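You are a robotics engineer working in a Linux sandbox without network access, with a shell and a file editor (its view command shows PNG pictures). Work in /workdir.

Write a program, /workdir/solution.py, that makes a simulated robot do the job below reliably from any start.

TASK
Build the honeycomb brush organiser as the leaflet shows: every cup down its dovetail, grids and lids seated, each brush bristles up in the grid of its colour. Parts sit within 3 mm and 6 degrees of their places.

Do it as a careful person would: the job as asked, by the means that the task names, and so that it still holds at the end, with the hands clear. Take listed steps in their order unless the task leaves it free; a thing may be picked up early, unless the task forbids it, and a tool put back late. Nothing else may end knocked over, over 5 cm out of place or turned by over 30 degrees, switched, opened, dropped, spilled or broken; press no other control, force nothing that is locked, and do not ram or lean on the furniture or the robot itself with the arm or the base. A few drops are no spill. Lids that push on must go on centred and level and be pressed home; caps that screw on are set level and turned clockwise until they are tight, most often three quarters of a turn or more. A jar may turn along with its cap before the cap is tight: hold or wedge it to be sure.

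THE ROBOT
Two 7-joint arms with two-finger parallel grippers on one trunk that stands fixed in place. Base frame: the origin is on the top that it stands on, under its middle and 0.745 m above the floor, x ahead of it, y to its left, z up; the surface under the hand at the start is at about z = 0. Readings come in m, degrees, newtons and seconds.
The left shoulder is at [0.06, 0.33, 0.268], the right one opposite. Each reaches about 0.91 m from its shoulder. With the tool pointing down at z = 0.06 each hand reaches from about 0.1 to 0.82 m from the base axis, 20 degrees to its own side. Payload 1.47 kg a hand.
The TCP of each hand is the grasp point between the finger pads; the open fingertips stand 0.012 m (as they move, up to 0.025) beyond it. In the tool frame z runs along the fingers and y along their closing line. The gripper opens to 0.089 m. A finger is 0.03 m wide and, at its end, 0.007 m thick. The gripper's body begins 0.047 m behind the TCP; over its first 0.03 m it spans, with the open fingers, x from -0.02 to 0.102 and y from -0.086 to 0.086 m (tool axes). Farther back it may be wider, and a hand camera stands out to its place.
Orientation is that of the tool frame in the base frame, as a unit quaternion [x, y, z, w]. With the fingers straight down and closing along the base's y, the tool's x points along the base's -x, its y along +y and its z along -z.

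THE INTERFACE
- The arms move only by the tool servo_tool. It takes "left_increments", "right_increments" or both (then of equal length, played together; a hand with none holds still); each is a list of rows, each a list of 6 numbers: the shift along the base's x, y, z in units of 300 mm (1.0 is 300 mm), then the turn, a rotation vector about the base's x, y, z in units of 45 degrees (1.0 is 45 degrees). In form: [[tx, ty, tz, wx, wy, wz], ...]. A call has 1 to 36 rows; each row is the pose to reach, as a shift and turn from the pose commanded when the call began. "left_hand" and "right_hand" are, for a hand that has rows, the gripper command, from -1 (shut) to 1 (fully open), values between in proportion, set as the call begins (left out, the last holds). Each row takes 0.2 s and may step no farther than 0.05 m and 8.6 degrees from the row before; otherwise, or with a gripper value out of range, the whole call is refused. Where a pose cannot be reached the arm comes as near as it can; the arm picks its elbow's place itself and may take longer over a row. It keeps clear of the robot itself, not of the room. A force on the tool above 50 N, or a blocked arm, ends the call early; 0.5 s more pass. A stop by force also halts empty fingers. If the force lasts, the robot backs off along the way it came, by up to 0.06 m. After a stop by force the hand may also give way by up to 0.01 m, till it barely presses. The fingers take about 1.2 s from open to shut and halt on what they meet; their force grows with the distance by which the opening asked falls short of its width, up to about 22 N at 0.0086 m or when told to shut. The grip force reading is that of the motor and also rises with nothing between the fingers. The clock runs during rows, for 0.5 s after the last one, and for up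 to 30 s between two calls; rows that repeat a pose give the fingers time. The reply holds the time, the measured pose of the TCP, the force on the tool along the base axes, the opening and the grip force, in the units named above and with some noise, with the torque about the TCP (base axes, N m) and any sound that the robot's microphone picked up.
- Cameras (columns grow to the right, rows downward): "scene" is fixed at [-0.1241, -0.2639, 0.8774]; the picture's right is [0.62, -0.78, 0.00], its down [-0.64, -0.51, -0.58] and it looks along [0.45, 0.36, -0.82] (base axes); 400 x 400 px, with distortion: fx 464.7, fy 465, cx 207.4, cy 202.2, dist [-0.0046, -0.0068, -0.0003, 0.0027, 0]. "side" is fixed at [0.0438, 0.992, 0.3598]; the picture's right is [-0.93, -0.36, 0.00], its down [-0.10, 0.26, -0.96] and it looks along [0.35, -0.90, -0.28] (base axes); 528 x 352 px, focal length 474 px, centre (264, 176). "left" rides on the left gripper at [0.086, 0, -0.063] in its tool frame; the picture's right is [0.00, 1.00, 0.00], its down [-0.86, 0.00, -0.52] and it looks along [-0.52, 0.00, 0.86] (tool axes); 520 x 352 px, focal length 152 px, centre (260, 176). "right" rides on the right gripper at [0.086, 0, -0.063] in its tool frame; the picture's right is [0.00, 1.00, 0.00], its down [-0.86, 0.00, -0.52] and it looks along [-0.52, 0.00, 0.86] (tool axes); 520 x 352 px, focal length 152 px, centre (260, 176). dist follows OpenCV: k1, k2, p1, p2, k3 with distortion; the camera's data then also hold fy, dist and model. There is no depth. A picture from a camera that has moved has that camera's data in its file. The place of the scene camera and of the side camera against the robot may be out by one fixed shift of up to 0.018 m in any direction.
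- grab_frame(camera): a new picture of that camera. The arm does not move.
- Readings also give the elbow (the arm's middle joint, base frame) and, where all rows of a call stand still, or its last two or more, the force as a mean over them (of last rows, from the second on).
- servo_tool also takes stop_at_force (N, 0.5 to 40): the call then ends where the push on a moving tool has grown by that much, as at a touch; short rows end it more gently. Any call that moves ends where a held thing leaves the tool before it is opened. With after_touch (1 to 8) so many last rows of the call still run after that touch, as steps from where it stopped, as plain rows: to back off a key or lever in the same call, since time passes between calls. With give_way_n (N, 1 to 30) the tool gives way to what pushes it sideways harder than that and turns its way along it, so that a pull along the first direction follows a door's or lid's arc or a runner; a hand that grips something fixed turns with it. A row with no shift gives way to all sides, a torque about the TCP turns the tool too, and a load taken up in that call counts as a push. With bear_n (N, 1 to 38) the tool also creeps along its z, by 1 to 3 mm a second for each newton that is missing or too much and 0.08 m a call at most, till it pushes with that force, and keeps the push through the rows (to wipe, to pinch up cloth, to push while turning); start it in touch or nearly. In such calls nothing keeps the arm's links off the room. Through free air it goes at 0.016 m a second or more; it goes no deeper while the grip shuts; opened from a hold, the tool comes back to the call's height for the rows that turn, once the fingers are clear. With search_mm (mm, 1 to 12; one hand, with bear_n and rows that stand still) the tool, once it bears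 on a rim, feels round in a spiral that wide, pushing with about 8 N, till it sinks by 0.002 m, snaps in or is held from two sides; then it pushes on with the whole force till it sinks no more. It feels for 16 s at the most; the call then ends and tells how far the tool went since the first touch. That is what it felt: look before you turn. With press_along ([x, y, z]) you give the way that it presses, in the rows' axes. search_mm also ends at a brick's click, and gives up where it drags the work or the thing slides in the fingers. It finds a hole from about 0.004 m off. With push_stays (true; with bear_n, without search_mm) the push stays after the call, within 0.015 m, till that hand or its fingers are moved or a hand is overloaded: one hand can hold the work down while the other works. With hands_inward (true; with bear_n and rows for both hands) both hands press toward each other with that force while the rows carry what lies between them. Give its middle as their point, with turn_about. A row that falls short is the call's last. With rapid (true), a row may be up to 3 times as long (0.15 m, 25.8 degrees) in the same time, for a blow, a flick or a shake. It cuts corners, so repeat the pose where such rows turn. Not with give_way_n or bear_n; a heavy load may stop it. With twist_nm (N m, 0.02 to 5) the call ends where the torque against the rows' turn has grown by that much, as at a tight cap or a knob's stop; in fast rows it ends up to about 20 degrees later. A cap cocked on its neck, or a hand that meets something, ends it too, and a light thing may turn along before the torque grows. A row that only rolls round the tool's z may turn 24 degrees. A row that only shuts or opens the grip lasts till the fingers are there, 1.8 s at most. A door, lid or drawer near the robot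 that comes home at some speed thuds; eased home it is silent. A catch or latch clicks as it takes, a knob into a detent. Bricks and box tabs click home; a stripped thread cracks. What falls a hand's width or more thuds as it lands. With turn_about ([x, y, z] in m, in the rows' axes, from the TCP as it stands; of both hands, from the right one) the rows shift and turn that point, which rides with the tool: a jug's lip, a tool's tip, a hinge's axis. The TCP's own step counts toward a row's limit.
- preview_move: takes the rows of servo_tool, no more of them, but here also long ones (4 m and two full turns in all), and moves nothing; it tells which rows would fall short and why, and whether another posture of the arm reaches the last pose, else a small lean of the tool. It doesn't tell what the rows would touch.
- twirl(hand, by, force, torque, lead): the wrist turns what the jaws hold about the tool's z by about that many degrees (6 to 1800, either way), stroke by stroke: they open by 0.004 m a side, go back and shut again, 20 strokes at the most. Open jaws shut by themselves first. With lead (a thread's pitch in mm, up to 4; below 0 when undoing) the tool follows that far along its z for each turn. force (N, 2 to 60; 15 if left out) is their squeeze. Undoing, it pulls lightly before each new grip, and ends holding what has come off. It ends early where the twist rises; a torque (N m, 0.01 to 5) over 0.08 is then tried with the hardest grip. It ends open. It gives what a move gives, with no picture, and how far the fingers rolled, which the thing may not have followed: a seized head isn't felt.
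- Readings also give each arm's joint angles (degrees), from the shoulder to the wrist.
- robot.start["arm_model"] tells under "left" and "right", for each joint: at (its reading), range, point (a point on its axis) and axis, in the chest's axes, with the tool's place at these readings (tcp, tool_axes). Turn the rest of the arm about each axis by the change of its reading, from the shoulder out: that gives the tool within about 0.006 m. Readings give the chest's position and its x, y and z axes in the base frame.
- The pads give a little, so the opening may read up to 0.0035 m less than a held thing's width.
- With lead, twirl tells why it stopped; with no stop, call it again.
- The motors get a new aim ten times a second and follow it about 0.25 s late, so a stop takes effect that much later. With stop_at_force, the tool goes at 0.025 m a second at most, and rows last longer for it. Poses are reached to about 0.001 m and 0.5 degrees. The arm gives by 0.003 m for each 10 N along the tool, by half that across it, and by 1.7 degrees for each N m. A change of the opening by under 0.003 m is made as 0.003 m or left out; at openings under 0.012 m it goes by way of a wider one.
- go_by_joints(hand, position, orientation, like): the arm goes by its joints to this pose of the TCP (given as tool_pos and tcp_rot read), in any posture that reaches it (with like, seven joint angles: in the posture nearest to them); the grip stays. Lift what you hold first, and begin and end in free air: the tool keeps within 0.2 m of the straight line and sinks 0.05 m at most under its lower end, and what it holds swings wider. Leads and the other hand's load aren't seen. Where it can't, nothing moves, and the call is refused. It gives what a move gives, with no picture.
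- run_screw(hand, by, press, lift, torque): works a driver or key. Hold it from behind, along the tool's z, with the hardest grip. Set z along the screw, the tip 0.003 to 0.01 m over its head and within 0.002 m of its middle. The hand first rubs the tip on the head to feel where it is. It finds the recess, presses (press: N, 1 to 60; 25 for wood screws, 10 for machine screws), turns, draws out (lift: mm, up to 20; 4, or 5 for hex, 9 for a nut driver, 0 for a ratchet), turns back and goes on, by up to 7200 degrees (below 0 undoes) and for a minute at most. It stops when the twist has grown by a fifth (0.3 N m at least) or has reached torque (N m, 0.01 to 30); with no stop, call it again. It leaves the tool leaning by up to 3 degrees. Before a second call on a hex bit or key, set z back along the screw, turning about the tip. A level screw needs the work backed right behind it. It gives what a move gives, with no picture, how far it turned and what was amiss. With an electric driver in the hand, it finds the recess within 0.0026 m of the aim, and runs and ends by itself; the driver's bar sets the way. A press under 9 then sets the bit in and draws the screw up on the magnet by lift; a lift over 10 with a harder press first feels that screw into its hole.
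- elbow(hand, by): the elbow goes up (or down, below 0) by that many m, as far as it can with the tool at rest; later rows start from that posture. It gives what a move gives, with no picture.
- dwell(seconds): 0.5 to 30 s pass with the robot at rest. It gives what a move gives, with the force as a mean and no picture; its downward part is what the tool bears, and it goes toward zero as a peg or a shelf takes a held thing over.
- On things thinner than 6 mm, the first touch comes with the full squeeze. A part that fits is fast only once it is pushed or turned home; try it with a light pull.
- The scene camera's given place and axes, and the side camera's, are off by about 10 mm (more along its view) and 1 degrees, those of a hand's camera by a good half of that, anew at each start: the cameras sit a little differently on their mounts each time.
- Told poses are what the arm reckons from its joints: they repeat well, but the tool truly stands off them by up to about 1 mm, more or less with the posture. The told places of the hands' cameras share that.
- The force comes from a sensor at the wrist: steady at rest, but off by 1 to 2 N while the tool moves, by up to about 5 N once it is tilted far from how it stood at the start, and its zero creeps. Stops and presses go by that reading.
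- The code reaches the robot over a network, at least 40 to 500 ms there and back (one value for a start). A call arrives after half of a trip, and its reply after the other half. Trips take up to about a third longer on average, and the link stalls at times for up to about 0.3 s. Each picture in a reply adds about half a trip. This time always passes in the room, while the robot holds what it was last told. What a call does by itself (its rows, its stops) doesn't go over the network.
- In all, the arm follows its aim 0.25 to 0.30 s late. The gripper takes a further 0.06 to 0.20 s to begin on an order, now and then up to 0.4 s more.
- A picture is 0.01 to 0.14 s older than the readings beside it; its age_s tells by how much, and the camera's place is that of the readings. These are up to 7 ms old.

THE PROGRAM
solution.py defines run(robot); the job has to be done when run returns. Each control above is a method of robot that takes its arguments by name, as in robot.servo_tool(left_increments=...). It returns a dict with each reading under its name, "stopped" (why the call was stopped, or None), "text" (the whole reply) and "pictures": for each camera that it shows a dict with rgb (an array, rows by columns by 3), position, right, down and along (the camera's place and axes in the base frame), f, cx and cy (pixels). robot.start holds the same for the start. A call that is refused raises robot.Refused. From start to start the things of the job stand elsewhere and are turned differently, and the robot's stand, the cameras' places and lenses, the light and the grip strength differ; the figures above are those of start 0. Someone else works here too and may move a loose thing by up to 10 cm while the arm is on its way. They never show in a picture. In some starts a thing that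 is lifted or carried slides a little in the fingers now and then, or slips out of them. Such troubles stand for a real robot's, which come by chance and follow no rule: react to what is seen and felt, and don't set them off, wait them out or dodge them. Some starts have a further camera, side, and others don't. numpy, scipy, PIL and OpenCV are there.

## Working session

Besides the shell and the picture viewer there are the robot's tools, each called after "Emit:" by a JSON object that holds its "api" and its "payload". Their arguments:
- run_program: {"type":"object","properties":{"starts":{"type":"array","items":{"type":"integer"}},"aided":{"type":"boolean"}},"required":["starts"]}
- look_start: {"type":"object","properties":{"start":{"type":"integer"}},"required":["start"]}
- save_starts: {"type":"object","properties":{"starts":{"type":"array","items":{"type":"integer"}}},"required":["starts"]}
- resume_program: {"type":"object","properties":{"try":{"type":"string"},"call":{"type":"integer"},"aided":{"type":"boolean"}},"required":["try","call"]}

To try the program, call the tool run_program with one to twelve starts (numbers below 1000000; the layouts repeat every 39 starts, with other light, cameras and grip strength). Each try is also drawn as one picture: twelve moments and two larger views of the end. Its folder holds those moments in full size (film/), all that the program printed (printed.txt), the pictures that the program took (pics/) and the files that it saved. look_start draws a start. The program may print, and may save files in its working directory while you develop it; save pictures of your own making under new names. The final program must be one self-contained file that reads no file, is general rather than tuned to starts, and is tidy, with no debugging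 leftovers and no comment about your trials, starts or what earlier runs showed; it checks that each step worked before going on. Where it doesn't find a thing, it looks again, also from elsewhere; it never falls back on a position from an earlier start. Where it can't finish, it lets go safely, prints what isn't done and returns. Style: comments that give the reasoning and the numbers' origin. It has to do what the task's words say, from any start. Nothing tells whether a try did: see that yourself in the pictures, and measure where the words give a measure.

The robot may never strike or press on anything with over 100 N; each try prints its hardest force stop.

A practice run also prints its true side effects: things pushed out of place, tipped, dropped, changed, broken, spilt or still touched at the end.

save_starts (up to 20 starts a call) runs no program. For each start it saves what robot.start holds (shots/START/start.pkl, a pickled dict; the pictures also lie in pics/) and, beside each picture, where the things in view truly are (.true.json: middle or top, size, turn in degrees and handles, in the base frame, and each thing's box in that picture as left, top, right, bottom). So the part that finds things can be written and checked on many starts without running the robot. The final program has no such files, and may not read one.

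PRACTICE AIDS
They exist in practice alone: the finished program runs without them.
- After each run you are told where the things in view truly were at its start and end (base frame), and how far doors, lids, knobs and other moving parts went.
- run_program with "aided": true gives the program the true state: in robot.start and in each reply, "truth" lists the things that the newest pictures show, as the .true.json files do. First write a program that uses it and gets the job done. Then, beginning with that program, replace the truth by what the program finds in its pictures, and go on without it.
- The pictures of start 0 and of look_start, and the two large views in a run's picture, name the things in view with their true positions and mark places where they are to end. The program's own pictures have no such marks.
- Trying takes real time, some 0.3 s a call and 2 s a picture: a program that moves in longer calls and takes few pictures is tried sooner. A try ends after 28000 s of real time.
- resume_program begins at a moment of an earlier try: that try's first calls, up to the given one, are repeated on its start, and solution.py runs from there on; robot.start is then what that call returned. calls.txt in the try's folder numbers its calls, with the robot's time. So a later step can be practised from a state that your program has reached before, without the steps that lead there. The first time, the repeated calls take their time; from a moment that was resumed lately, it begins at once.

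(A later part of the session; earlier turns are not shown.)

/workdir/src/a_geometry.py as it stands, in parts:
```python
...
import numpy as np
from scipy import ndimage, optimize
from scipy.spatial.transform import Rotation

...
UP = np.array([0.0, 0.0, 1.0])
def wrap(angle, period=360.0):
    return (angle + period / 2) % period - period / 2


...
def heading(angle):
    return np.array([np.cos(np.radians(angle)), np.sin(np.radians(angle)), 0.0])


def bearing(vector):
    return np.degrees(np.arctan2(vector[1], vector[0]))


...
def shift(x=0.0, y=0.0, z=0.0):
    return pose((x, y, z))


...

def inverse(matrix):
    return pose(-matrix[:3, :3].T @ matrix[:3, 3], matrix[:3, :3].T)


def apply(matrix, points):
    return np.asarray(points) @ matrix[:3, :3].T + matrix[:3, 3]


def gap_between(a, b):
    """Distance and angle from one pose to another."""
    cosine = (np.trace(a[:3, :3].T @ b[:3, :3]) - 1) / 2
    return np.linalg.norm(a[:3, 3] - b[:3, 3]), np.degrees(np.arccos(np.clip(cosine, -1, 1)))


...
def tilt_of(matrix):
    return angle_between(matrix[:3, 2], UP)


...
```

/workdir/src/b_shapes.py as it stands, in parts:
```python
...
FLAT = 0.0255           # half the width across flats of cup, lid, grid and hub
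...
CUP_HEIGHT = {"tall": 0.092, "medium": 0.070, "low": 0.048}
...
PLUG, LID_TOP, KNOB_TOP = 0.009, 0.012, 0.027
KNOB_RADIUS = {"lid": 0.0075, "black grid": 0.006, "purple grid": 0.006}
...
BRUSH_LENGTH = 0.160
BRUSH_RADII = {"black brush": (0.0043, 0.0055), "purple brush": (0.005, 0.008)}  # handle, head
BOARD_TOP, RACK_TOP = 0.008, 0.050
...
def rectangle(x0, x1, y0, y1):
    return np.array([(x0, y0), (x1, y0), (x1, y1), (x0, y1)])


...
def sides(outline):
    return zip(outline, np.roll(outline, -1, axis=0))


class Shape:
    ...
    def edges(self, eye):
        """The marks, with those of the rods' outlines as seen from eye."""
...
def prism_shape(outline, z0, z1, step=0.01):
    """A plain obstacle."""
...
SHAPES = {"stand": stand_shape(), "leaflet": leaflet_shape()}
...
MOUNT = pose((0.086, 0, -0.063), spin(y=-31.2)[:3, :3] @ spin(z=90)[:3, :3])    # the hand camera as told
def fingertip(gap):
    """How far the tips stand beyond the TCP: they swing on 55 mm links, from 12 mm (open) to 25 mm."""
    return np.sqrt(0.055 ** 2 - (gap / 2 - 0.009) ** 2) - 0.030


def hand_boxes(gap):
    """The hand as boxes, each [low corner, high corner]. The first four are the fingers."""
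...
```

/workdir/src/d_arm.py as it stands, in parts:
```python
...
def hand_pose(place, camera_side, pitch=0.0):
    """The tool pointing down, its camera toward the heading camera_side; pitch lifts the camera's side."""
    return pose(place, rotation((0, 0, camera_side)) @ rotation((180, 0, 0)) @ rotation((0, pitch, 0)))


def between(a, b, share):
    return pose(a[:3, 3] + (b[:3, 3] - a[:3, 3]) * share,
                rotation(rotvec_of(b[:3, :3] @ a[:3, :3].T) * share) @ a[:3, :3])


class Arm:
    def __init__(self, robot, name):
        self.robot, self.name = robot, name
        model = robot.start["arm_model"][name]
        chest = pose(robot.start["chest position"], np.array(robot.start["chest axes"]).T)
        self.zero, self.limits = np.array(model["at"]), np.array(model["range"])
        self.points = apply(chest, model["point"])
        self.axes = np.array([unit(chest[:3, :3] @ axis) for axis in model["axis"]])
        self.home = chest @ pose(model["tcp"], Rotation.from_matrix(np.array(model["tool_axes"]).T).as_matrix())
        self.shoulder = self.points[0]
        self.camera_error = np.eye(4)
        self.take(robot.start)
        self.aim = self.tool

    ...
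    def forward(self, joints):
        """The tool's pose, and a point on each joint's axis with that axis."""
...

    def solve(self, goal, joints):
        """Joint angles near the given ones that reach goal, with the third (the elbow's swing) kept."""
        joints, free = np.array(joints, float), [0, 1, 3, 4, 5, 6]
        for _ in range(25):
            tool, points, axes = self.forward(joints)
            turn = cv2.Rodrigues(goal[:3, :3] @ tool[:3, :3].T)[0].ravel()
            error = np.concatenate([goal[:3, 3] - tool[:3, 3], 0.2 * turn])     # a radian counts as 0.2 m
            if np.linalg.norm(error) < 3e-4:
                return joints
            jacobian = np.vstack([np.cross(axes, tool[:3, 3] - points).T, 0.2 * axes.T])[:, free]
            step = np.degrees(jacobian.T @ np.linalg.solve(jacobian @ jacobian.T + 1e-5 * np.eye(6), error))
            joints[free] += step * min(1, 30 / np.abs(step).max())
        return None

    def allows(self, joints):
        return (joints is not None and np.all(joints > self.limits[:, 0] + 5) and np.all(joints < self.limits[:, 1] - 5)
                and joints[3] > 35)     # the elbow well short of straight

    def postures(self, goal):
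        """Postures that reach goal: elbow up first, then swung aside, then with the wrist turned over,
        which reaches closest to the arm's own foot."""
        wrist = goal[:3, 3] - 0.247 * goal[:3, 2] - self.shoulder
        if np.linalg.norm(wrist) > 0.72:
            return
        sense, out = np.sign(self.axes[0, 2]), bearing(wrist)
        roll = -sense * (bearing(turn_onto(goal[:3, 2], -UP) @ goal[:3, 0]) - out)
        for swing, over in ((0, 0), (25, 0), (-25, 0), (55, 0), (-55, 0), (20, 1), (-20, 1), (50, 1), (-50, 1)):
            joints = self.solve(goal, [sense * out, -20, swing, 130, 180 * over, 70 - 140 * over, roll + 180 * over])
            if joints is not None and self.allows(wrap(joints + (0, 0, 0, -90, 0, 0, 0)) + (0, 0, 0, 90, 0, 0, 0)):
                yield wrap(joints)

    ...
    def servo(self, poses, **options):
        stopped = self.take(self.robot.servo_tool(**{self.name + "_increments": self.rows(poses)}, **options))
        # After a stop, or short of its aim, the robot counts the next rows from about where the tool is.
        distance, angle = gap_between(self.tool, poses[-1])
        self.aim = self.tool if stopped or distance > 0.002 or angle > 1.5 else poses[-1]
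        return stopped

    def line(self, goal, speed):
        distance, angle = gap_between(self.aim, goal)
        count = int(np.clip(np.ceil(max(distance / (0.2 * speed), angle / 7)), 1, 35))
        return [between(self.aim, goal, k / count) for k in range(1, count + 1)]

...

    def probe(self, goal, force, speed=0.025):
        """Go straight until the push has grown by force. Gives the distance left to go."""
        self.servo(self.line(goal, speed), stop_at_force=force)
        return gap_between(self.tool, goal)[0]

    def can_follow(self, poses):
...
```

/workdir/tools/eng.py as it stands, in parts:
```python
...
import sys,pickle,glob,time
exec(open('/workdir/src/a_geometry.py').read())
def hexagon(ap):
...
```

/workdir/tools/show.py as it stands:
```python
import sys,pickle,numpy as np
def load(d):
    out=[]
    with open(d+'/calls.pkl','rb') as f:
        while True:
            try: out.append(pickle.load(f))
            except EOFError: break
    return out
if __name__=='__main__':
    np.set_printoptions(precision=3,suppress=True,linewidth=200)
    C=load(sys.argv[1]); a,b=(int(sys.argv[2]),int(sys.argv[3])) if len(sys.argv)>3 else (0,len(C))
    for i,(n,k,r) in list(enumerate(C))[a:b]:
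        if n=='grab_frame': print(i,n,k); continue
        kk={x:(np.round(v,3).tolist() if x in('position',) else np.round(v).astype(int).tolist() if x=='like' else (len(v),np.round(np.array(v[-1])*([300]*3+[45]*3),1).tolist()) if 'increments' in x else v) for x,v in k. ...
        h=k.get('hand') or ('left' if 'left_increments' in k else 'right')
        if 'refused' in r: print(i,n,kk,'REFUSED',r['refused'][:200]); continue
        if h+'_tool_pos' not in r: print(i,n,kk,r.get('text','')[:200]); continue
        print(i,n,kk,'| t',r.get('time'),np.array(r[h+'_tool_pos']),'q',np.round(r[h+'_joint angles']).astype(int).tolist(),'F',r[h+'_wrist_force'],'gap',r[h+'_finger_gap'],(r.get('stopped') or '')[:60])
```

View /workdir/v/a.png

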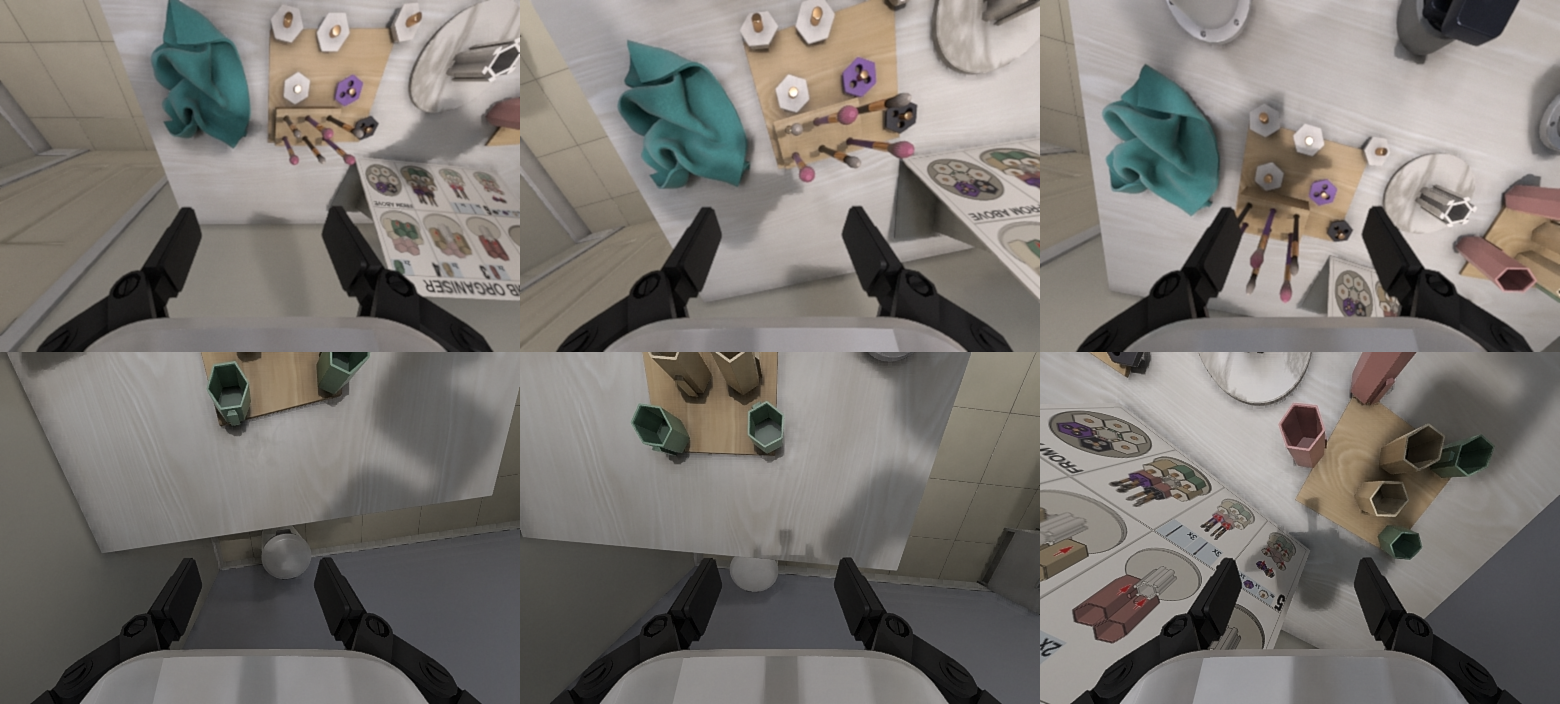

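```bash
cd /workdir && python - <<'E'
import re
p='src/a_geometry.py'; s=open(p).read()
s=s.replace("from scipy import ndimage, optimize\n","from scipy import ndimage, optimize, spatial\n")
s=s.replace('''def inverse(matrix):''','''def lifted(matrix, height):
    return shift(z=height) @ matrix


def inverse(matrix):''')
open(p,'w').write(s)

p='src/d_arm.py'; s=open(p).read()
s=s.replace('''        self.camera_error = np.eye(4)
''','''        self.camera_error = np.eye(4)
        self.held = self.grasp = None
''')
s=s.replace('''    def solve(self, goal, joints):''','''    def links(self, joints):
        """The tool's pose, and points along the middle of foot and upper arm, and of forearm and wrist."""
        tool, points, axes = self.forward(joints)
        forearm = points[4] + axes[4] * (axes[4] @ (points[3] - points[4]))
        return (tool, np.vstack([np.linspace(self.shoulder * (1, 1, 0), self.shoulder, 8), np.linspace(*points[1:3], 8)]),
                np.vstack([points[3], np.linspace(forearm, points[4], 8), tool[:3, 3] - np.outer((0.2, 0.25), tool[:3, 2])]))

    def solve(self, goal, joints):''')
s=s.replace('''                and joints[3] > 35)     # the elbow well short of straight''','''                and 35 < joints[3] < 167)   # the elbow short of straight, and of folded onto itself''')
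s=s.replace("np.all(joints > self.limits[:, 0] + 5) and np.all(joints < self.limits[:, 1] - 5)","np.all(joints > self.limits[:, 0] + 4) and np.all(joints < self.limits[:, 1] - 4)")
s=s.replace('''            if joints is not None and self.allows(wrap(joints + (0, 0, 0, -90, 0, 0, 0)) + (0, 0, 0, 90, 0, 0, 0)):
''','''            if joints is not None and self.allows(wrap(joints)):
''')
s=s.replace("(20, 1), (-20, 1), (50, 1), (-50, 1)):","(45, 1), (-45, 1), (20, 1), (-20, 1)):")
s=s.replace('''    def probe(self, goal, force, speed=0.025):
        """Go straight until the push has grown by force. Gives the distance left to go."""
        self.servo(self.line(goal, speed), stop_at_force=force)
        return gap_between(self.tool, goal)[0]
''','''    def probe(self, goal, force, **options):
        """Go straight until the push has grown by force. Gives the distance left to go."""
        self.servo(self.line(goal, 0.025), stop_at_force=force, **options)
        return gap_between(self.tool, goal)[0]
''')
open(p,'w').write(s)
E
cat > src/g_planner.py <<'E'


# ----------------------------------------------------------------------------
# Ways to hold a part.
# ----------------------------------------------------------------------------
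RELEASE = 0.006     # the jaws open by this much to let go


class Grasp:
    """The tool's pose in a part's frame, and the width that the jaws hold.

    spare is the room on each side as they come down, stand_off the way back along the fingers
    until they are clear of the part, and cost how much less the grasp is liked than the best.
    """

    def __init__(self, tool, width, spare, stand_off, cost):
        self.tool, self.width, self.stand_off, self.cost = tool, width, stand_off, cost
        self.opening = width + 2 * spare


def fingertips_at(place, side, pitch, width, across=0.0, beyond=0.0):
    """The tool with the middle of its fingertips at place, then shifted along its own x and z."""
    return hand_pose(place, side, pitch) @ shift(across, 0, beyond - fingertip(width))


def cup_grasps(kind):
    """From outside at the rim. The slanting ones, and those across corners, are for a cup that has fallen."""
    pitches = (0, 15, -15, 30, -30, 45, -45, 60, -60, 120, -120, 135, -135)
    for side, pitch, depth in itertools.product(range(0, 360, 30), pitches, (0.022, 0.011)):
        corners = side % 60 == 0
        if abs(pitch) < 30 and corners or abs(pitch) > 30 and depth < 0.02:
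            continue
        width = 2 * FLAT / (np.cos(np.pi / 6) if corners else 1)
        height = CUP_HEIGHT[kind] - depth if abs(pitch) < 90 else depth
        tool = fingertips_at(UP * height, side, pitch, width, beyond=0.012 * abs(heading(pitch)[1]))
        # With the camera on the rail's side, one picture shows both the rail and its slot.
        cost = abs(pitch) / 90 + corners + 0.3 * (depth < 0.02) + 0.3 * (heading(side)[0] < 0.5)
        yield Grasp(tool, width, 0.007, depth + 0.014 + 0.03 * abs(heading(pitch)[1]), cost)


def cover_grasps(kind):
    """By the knob, the pads 2 mm above the plate; one that lies on its back, by the plate's edges."""
    for side in range(0, 360, 30):
        width = 2 * KNOB_RADIUS[kind]
        for pitch in (0, 15, -15):
            height = LID_TOP + 0.002 + 0.015 * abs(heading(pitch)[1])
            yield Grasp(fingertips_at(UP * height, side, pitch, width), width, 0.008, 0.03, abs(pitch) / 30)
        width = 2 * FLAT / (np.cos(np.pi / 6) if side % 60 == 0 else 1)
        for pitch in (75, -75, 90, -90, 105, -105, 120, -120):
            yield Grasp(fingertips_at(UP * 0.008, side, pitch, width, beyond=0.006), width, 0.008, 0.045, 2)


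def brush_grasps(kind):
    """By the ferrule, with a corner of the slanting pads: they pass under the bristles, and
    the camera, level with the grip, sees the whole handle and the hole that it is to enter."""
    width = 2 * BRUSH_RADII[kind][0]
    for side, (pitch, height) in itertools.product(range(0, 360, 15), ((-35, 0.118), (-45, 0.122), (-60, 0.124))):
        corner = UP * height - heading(side) * 0.008
        yield Grasp(fingertips_at(corner, side, pitch, width, across=0.015), width, 0.007, 0.04, (-35 - pitch) / 30)


def box_distance(points, boxes):
    outside = np.maximum(np.maximum(boxes[:, 0] - points[:, None], points[:, None] - boxes[:, 1]), 0)
    return np.sqrt((outside * outside).sum(axis=2).min(initial=1))


def clears_part(grasp, kind):
    """Whether the hand, opened a little, is clear of the very part that it is to hold."""
    return box_distance(apply(inverse(grasp.tool), SHAPES[kind].skin), hand_boxes(grasp.width + RELEASE)) > 0.0005


GRASPS = {kind: [grasp for grasp in make(kind) if clears_part(grasp, kind)]
          for kinds, make in ((CUPS, cup_grasps), (COVERS, cover_grasps), (BRUSHES, brush_grasps)) for kind in kinds}


# ----------------------------------------------------------------------------
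# Planning: which arm, which grasp, which posture and which way.
# ----------------------------------------------------------------------------
LINK_RADIUS = 0.055
MAST = np.linspace((0, 0, 0), (0, 0, 0.6), 16)      # the scene camera's, between the shoulders
MAST_BRACKET = prism_shape(rectangle(-0.1, 0.105, -0.045, 0.045), 0, 0.125)


def lowest(tool, gap, load=()):
    """The height of the lowest point of the hand and of its load (points in the tool frame)."""
    boxes = hand_boxes(gap)
    own = (boxes.mean(axis=1) @ tool[2, :3] - (boxes[:, 1] - boxes[:, 0]) / 2 @ np.abs(tool[2, :3])).min()
    return tool[2, 3] + (np.reshape(load, (-1, 3)) @ tool[2, :3]).min(initial=own)


def load_of(thing, grasp):
    return apply(inverse(grasp.tool), thing.shape.skin[::3]) if thing else np.zeros((0, 3))


def lean_of(tool):
    return 180 - tilt_of(tool)


class Space:
    """The room that some things leave free."""

    def __init__(self, things):
        clouds = [apply(thing.pose, thing.shape.skin) for thing in things]
        self.cloud = np.vstack([MAST_BRACKET.skin, *clouds]).astype(np.float32)
        self.parts = np.vstack([np.zeros((1, 3)), *(c for c, thing in zip(clouds, things) if thing.kind != "leaflet")])
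        self.tree = spatial.cKDTree(self.cloud, balanced_tree=False)

    def round_hand(self, tool, gap, most):
        boxes, points = np.float32(hand_boxes(gap)), apply(np.float32(inverse(tool)), self.cloud)
        near = (points > boxes.min(axis=(0, 1)) - most) & (points < boxes.max(axis=(0, 1)) + most)
        return min(most, box_distance(points[near.all(axis=1)], boxes))

    def round_points(self, points, most):
        return self.tree.query(points, distance_upper_bound=most)[0].min(initial=most)

    def top(self, point, radius):
        """The height of what stands within radius of a plumb line through point."""
        return self.parts[np.hypot(*(self.parts - point).T[:2]) < radius, 2].max(initial=0)


class Station:
    """An arm at a place of work: the tool's pose and the joints there."""

    def __init__(self, arm, tool, joints, cost):
        self.arm, self.tool, self.joints, self.cost = arm, tool, joints, cost


class Planner:
    def __init__(self, world, arms):
        self.world, self.arms = world, arms
        self.ceiling = BOARD_TOP + BRUSH_LENGTH     # how high a thing may stand that has not been seen
        self.refused = []                           # stations that the robot turned down
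        self.rests = {}
        for arm in arms:
            # At rest an arm points out to its own side, so that its elbow does not lean over the work.
            outward = 72 * np.sign(arm.shoulder[1])
            tool = hand_pose(arm.shoulder * (1, 1, 0) + heading(outward) * 0.47 + UP * 0.3, outward + 180)
            self.rests[arm] = Station(arm, tool, next(arm.postures(tool)), 0)
        self.rest_links = {arm: np.vstack(arm.links(rest.joints)[1:]) for arm, rest in self.rests.items()}

    def other(self, arm):
        return self.arms[1 - self.arms.index(arm)]

    def space(self, *but):
        return Space([thing for thing in self.world.things if thing not in but])

    def body_slack(self, arm, joints, gap, space):
        """By how much a posture is clear of the robot itself, of the room and of the things."""
        tool, upper, fore = arm.links(joints)
        back, boxes, other = inverse(tool), hand_boxes(gap), self.rest_links[self.other(arm)]
        links = np.vstack([upper[8:], fore])
        x, _, z = np.vstack([links, apply(tool, [(0, 0, -0.15), (0, 0, -0.03), (0.06, 0, -0.07)])]).T + LINK_RADIUS
        return min(box_distance(apply(back, upper), boxes) - 0.068,     # what the robot allows to its own links
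                   box_distance(apply(back, other), boxes) - 0.15,      # and to the other arm's
                   box_distance(apply(back, MAST), boxes) - 0.06,
                   spatial.distance.cdist(links, other).min() - 0.19,
                   spatial.distance.cdist(links, MAST).min() - 0.06 - LINK_RADIUS,
                   space.round_points(links, 0.1) - 0.02 - LINK_RADIUS,
                   links[:, 2].min() - 0.03 - LINK_RADIUS,
                   # The wall behind the table is at x = 0.73; from z = 0.5 up, a lamp stands out to x = 0.575.
                   (0.7 - x).min(), np.maximum(0.56 - x, 0.485 - z).min())

    def above(self, tool, gap, space, load=()):
        """The tool raised until hand and load are 25 mm above all that stands near."""
        top = max(self.ceiling, space.top(tool[:3, 3], 0.16))
        return lifted(tool, max(0, top + 0.025 - lowest(tool, gap, load)))

    def reach(self, arm, poses, gap, space):
        """A station at the first of the poses, from which the arm reaches the others too."""
        for joints in arm.postures(poses[0]):
            if any(bad.arm is arm and np.abs(bad.joints - joints).max() < 8 for bad in self.refused):
                continue
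            chain = (arm.solve(goal, joints) for goal in poses)
            if all(arm.allows(link) and self.body_slack(arm, link, gap, space) > 0 for link in chain):
                awkward = abs(joints[2]) / 80 + 1.2 * (abs(joints[4]) > 100) + max(0, joints[3] - 155) / 20
                return Station(arm, poses[0], joints, awkward)
        return None

    def station(self, arm, thing, place, grasp, gap, space):
        """How an arm can take a thing at place, or let go of it there, with its jaws at gap; or None."""
        tool = place @ grasp.tool
        backed = tool @ shift(z=-grasp.stand_off)
        if lowest(tool, grasp.width) < np.clip(apply(place, thing.shape.skin)[:, 2].min(), 0, BOARD_TOP):
            return None
        room = 0.007
        for step in [tool, between(tool, backed, 0.5), backed, lifted(tool, 0.02), lifted(tool, 0.05), lifted(backed, 0.04)]:
            room = space.round_hand(step, gap, room)
            if room < 0.0012:
                return None
        highest = self.above(tool, gap, space, load_of(thing, grasp))
        found = self.reach(arm, [tool, backed, highest], gap, space)
        if found:
            found.cost += (0.007 - room) / 0.006
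        return found

    def transfer(self, things, targets, busy):
        """The best way to bring one of the things to one of the targets, as (thing, grasp, station to take
        it, target's index, station to leave it); or None. busy is the arm that is not at rest.

        targets are (pose, cost). If the arm holds the thing already, only the second half is planned.
        """
        options = []
        for thing in things:
            held = busy.held is thing
            for grasp, arm in itertools.product([busy.grasp] if held else GRASPS[thing.kind], [busy] if held else self.arms):
                start = thing.pose @ grasp.tool
                for k, (target, cost) in enumerate(targets if lean_of(start) < 66 or held else ()):
                    end = target @ grasp.tool
                    if lean_of(end) < 66:
                        # The wrist's roll and the distance stand in for the time that the way takes.
                        rolls = [wrap(bearing(tool[:3, 0]) - bearing(tool[:3, 3] - arm.shoulder) + 180) for tool in (start, end)]
                        cost += (grasp.cost + (lean_of(start) + lean_of(end)) / 120 + 0.7 * (arm is not busy)
                                 + abs(rolls[0] - rolls[1]) / 600 + max(np.abs(rolls)) / 900
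                                 + max(0.5, np.linalg.norm(start[:2, 3] - arm.shoulder[:2])))
                        options.append((cost, arm, thing, grasp, k))
        spaces, stations, found = {}, {}, []

        def station(arm, thing, place, grasp, gap):
            key = arm, round(gap, 4), np.round((place @ grasp.tool) + 0.0, 4).tobytes()
            if key not in stations:
                space = spaces[thing] = spaces.get(thing) or self.space(thing)
                stations[key] = self.station(arm, thing, place, grasp, gap, space)
            return stations[key]

        for cost, arm, thing, grasp, k in sorted(options, key=lambda option: option[0]):
            # Stations only add to the cost, so those that come later can gain little.
            if found and cost > min(found, key=lambda way: way[0])[0] - 0.15 - 0.02 * len(found):
                break
            end = station(arm, thing, targets[k][0], grasp, grasp.width + RELEASE)
            start = end and (end if busy.held is thing else station(arm, thing, thing.pose, grasp, grasp.opening))
            if start:
                found.append((cost + start.cost + end.cost, thing, grasp, start, k, end))
        return min(found, key=lambda way: way[0])[1:] if found else None

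    def viewpoint(self, arm, point, height, back, sides, pitch):
        """The quickest station with the camera at height, and back from point toward one of the sides."""
        space, found = self.space(arm.held), []
        for side in sides:
            tool = hand_pose((0, 0, 0), side, pitch)
            tool[:3, 3] = point * np.array([1, 1, 0]) + heading(side) * back + UP * height - tool[:3, :3] @ MOUNT[:3, 3]
            found.append(self.reach(arm, [self.above(tool, arm.gap, space, load_of(arm.held, arm.grasp))], arm.gap, space))
        return min(filter(None, found), key=lambda at: 3 * at.cost + np.abs(at.joints - arm.joints).max() / 90, default=None)

    def route(self, arm, goal, joints):
        """Postures on the way to goal, such that even swings from one to the next keep clear; or None."""
        space, load = self.space(arm.held), load_of(arm.held, arm.grasp)

        def slack(posture):
            tool = arm.forward(posture)[0]
            return min(self.body_slack(arm, posture, arm.gap, space), lowest(tool, arm.gap, load) - self.ceiling - 0.01,
                       min(space.round_hand(tool, arm.gap, 0.02), space.round_points(apply(tool, load), 0.02)) - 0.02)

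        def samples(a, b):
            return np.linspace(a, b, int(np.abs((b - a) * (1, 1, 1, 1, 0.6, 0.6, 0.3)).max() / 3) + 2)

        def legs(a, b):
            """The robot makes a swing as asked only if the tool neither strays far nor sinks on it."""
            places = np.array([arm.forward(posture)[0][:3, 3] for posture in np.linspace(a, b, 9)])
            strays = np.linalg.norm(places - np.linspace(places[0], places[-1], 9), axis=1).max()
            if strays < 0.15 and places[:, 2].min() > places[[0, -1], 2].min() - 0.035:
                return [b]
            return legs(a, (a + b) / 2) + legs((a + b) / 2, b)

        needed = min(0, slack(arm.joints), slack(joints)) - 0.004
        detours = itertools.product((0, -12, -30), (0, 25, -25, 50, -50), (0, 0.05, 0.11))
        for lean, turn, rise in sorted(detours, key=lambda d: abs(d[0]) / 30 + abs(d[1]) / 25 + d[2] / 0.1):
            ends = [arm.solve(lifted(tool, rise), near) for tool, near in ((arm.tool, arm.joints), (goal, joints))]
            if rise and not all(map(arm.allows, ends)):
                continue
            first, last = ends if rise else (arm.joints, joints)
            stops = [(first + last) / 2 + (turn, lean, 0, 0, 0, 0, 0)] if lean or turn else []
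            stops = [arm.joints, *([first, *stops, last] if rise else stops), joints]
            if all(slack(posture) > needed for a, b in zip(stops, stops[1:]) for posture in samples(a, b)):
                return [stop for a, b in zip(stops, stops[1:]) for stop in legs(a, b)]
        return None
E
cat > /tmp/t3.py <<'E'
import time; t=time.time()
from lib import *
print(time.time()-t,{k:len(v) for k,v in GRASPS.items()})
for k in BRUSHES:
    print([round(g.cost,2) for g in GRASPS[k][:3]])
    for g in list(brush_grasps(k))[:3]:
        print(k,box_distance(apply(inverse(g.tool), SHAPES[k].skin[SHAPES[k].skin[:,2]>.137]), hand_boxes(g.width)), g.tool[:3,3], lowest(g.tool,g.width), apply(g.tool,[(.015,0,.025),(-.015,0,.025),(-.015,0,-.025)]).round(4).tolist())
E
./py /tmp/t3.py
```

```text
1.0339295864105225 {'tall': 172, 'medium': 160, 'low': 144, 'lid': 132, 'black grid': 132, 'purple grid': 132, 'black brush': 72, 'purple brush': 72}
[0.0, 0.33, 0.83]
black brush 0.0034776495481148332 [0.019 0.    0.13 ] 0.10079270690946861 [[0.0165, -0.0, 0.1006], [-0.0081, -0.0, 0.1178], [0.0206, 0.0, 0.1588]]
black brush 0.005044936965720229 [0.02  0.    0.129] 0.08155265338550531 [[0.0131, -0.0, 0.1006], [-0.0081, -0.0, 0.1219], [0.0272, 0.0, 0.1572]]
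black brush 0.008787500826955301 [ 0.021 -0.     0.123] 0.04891418064726438 [[0.0068, -0.0, 0.0979], [-0.0082, -0.0, 0.1239], [0.0351, 0.0, 0.1489]]
[0.0, 0.33, 0.83]
purple brush 0.0020052179590455896 [0.019 0.    0.13 ] 0.10079270690946861 [[0.0165, -0.0, 0.1007], [-0.0081, -0.0, 0.1179], [0.0206, 0.0, 0.1588]]
purple brush 0.0036628866866605203 [0.02  0.    0.129] 0.08159192521354562 [[0.0131, -0.0, 0.1007], [-0.0081, -0.0, 0.1219], [0.0273, 0.0, 0.1573]]
purple brush 0.007624026724879441 [ 0.021 -0.     0.123] 0.048941950023181274 [[0.0069, -0.0, 0.0979], [-0.0081, -0.0, 0.1239], [0.0352, 0.0, 0.1489]]
```

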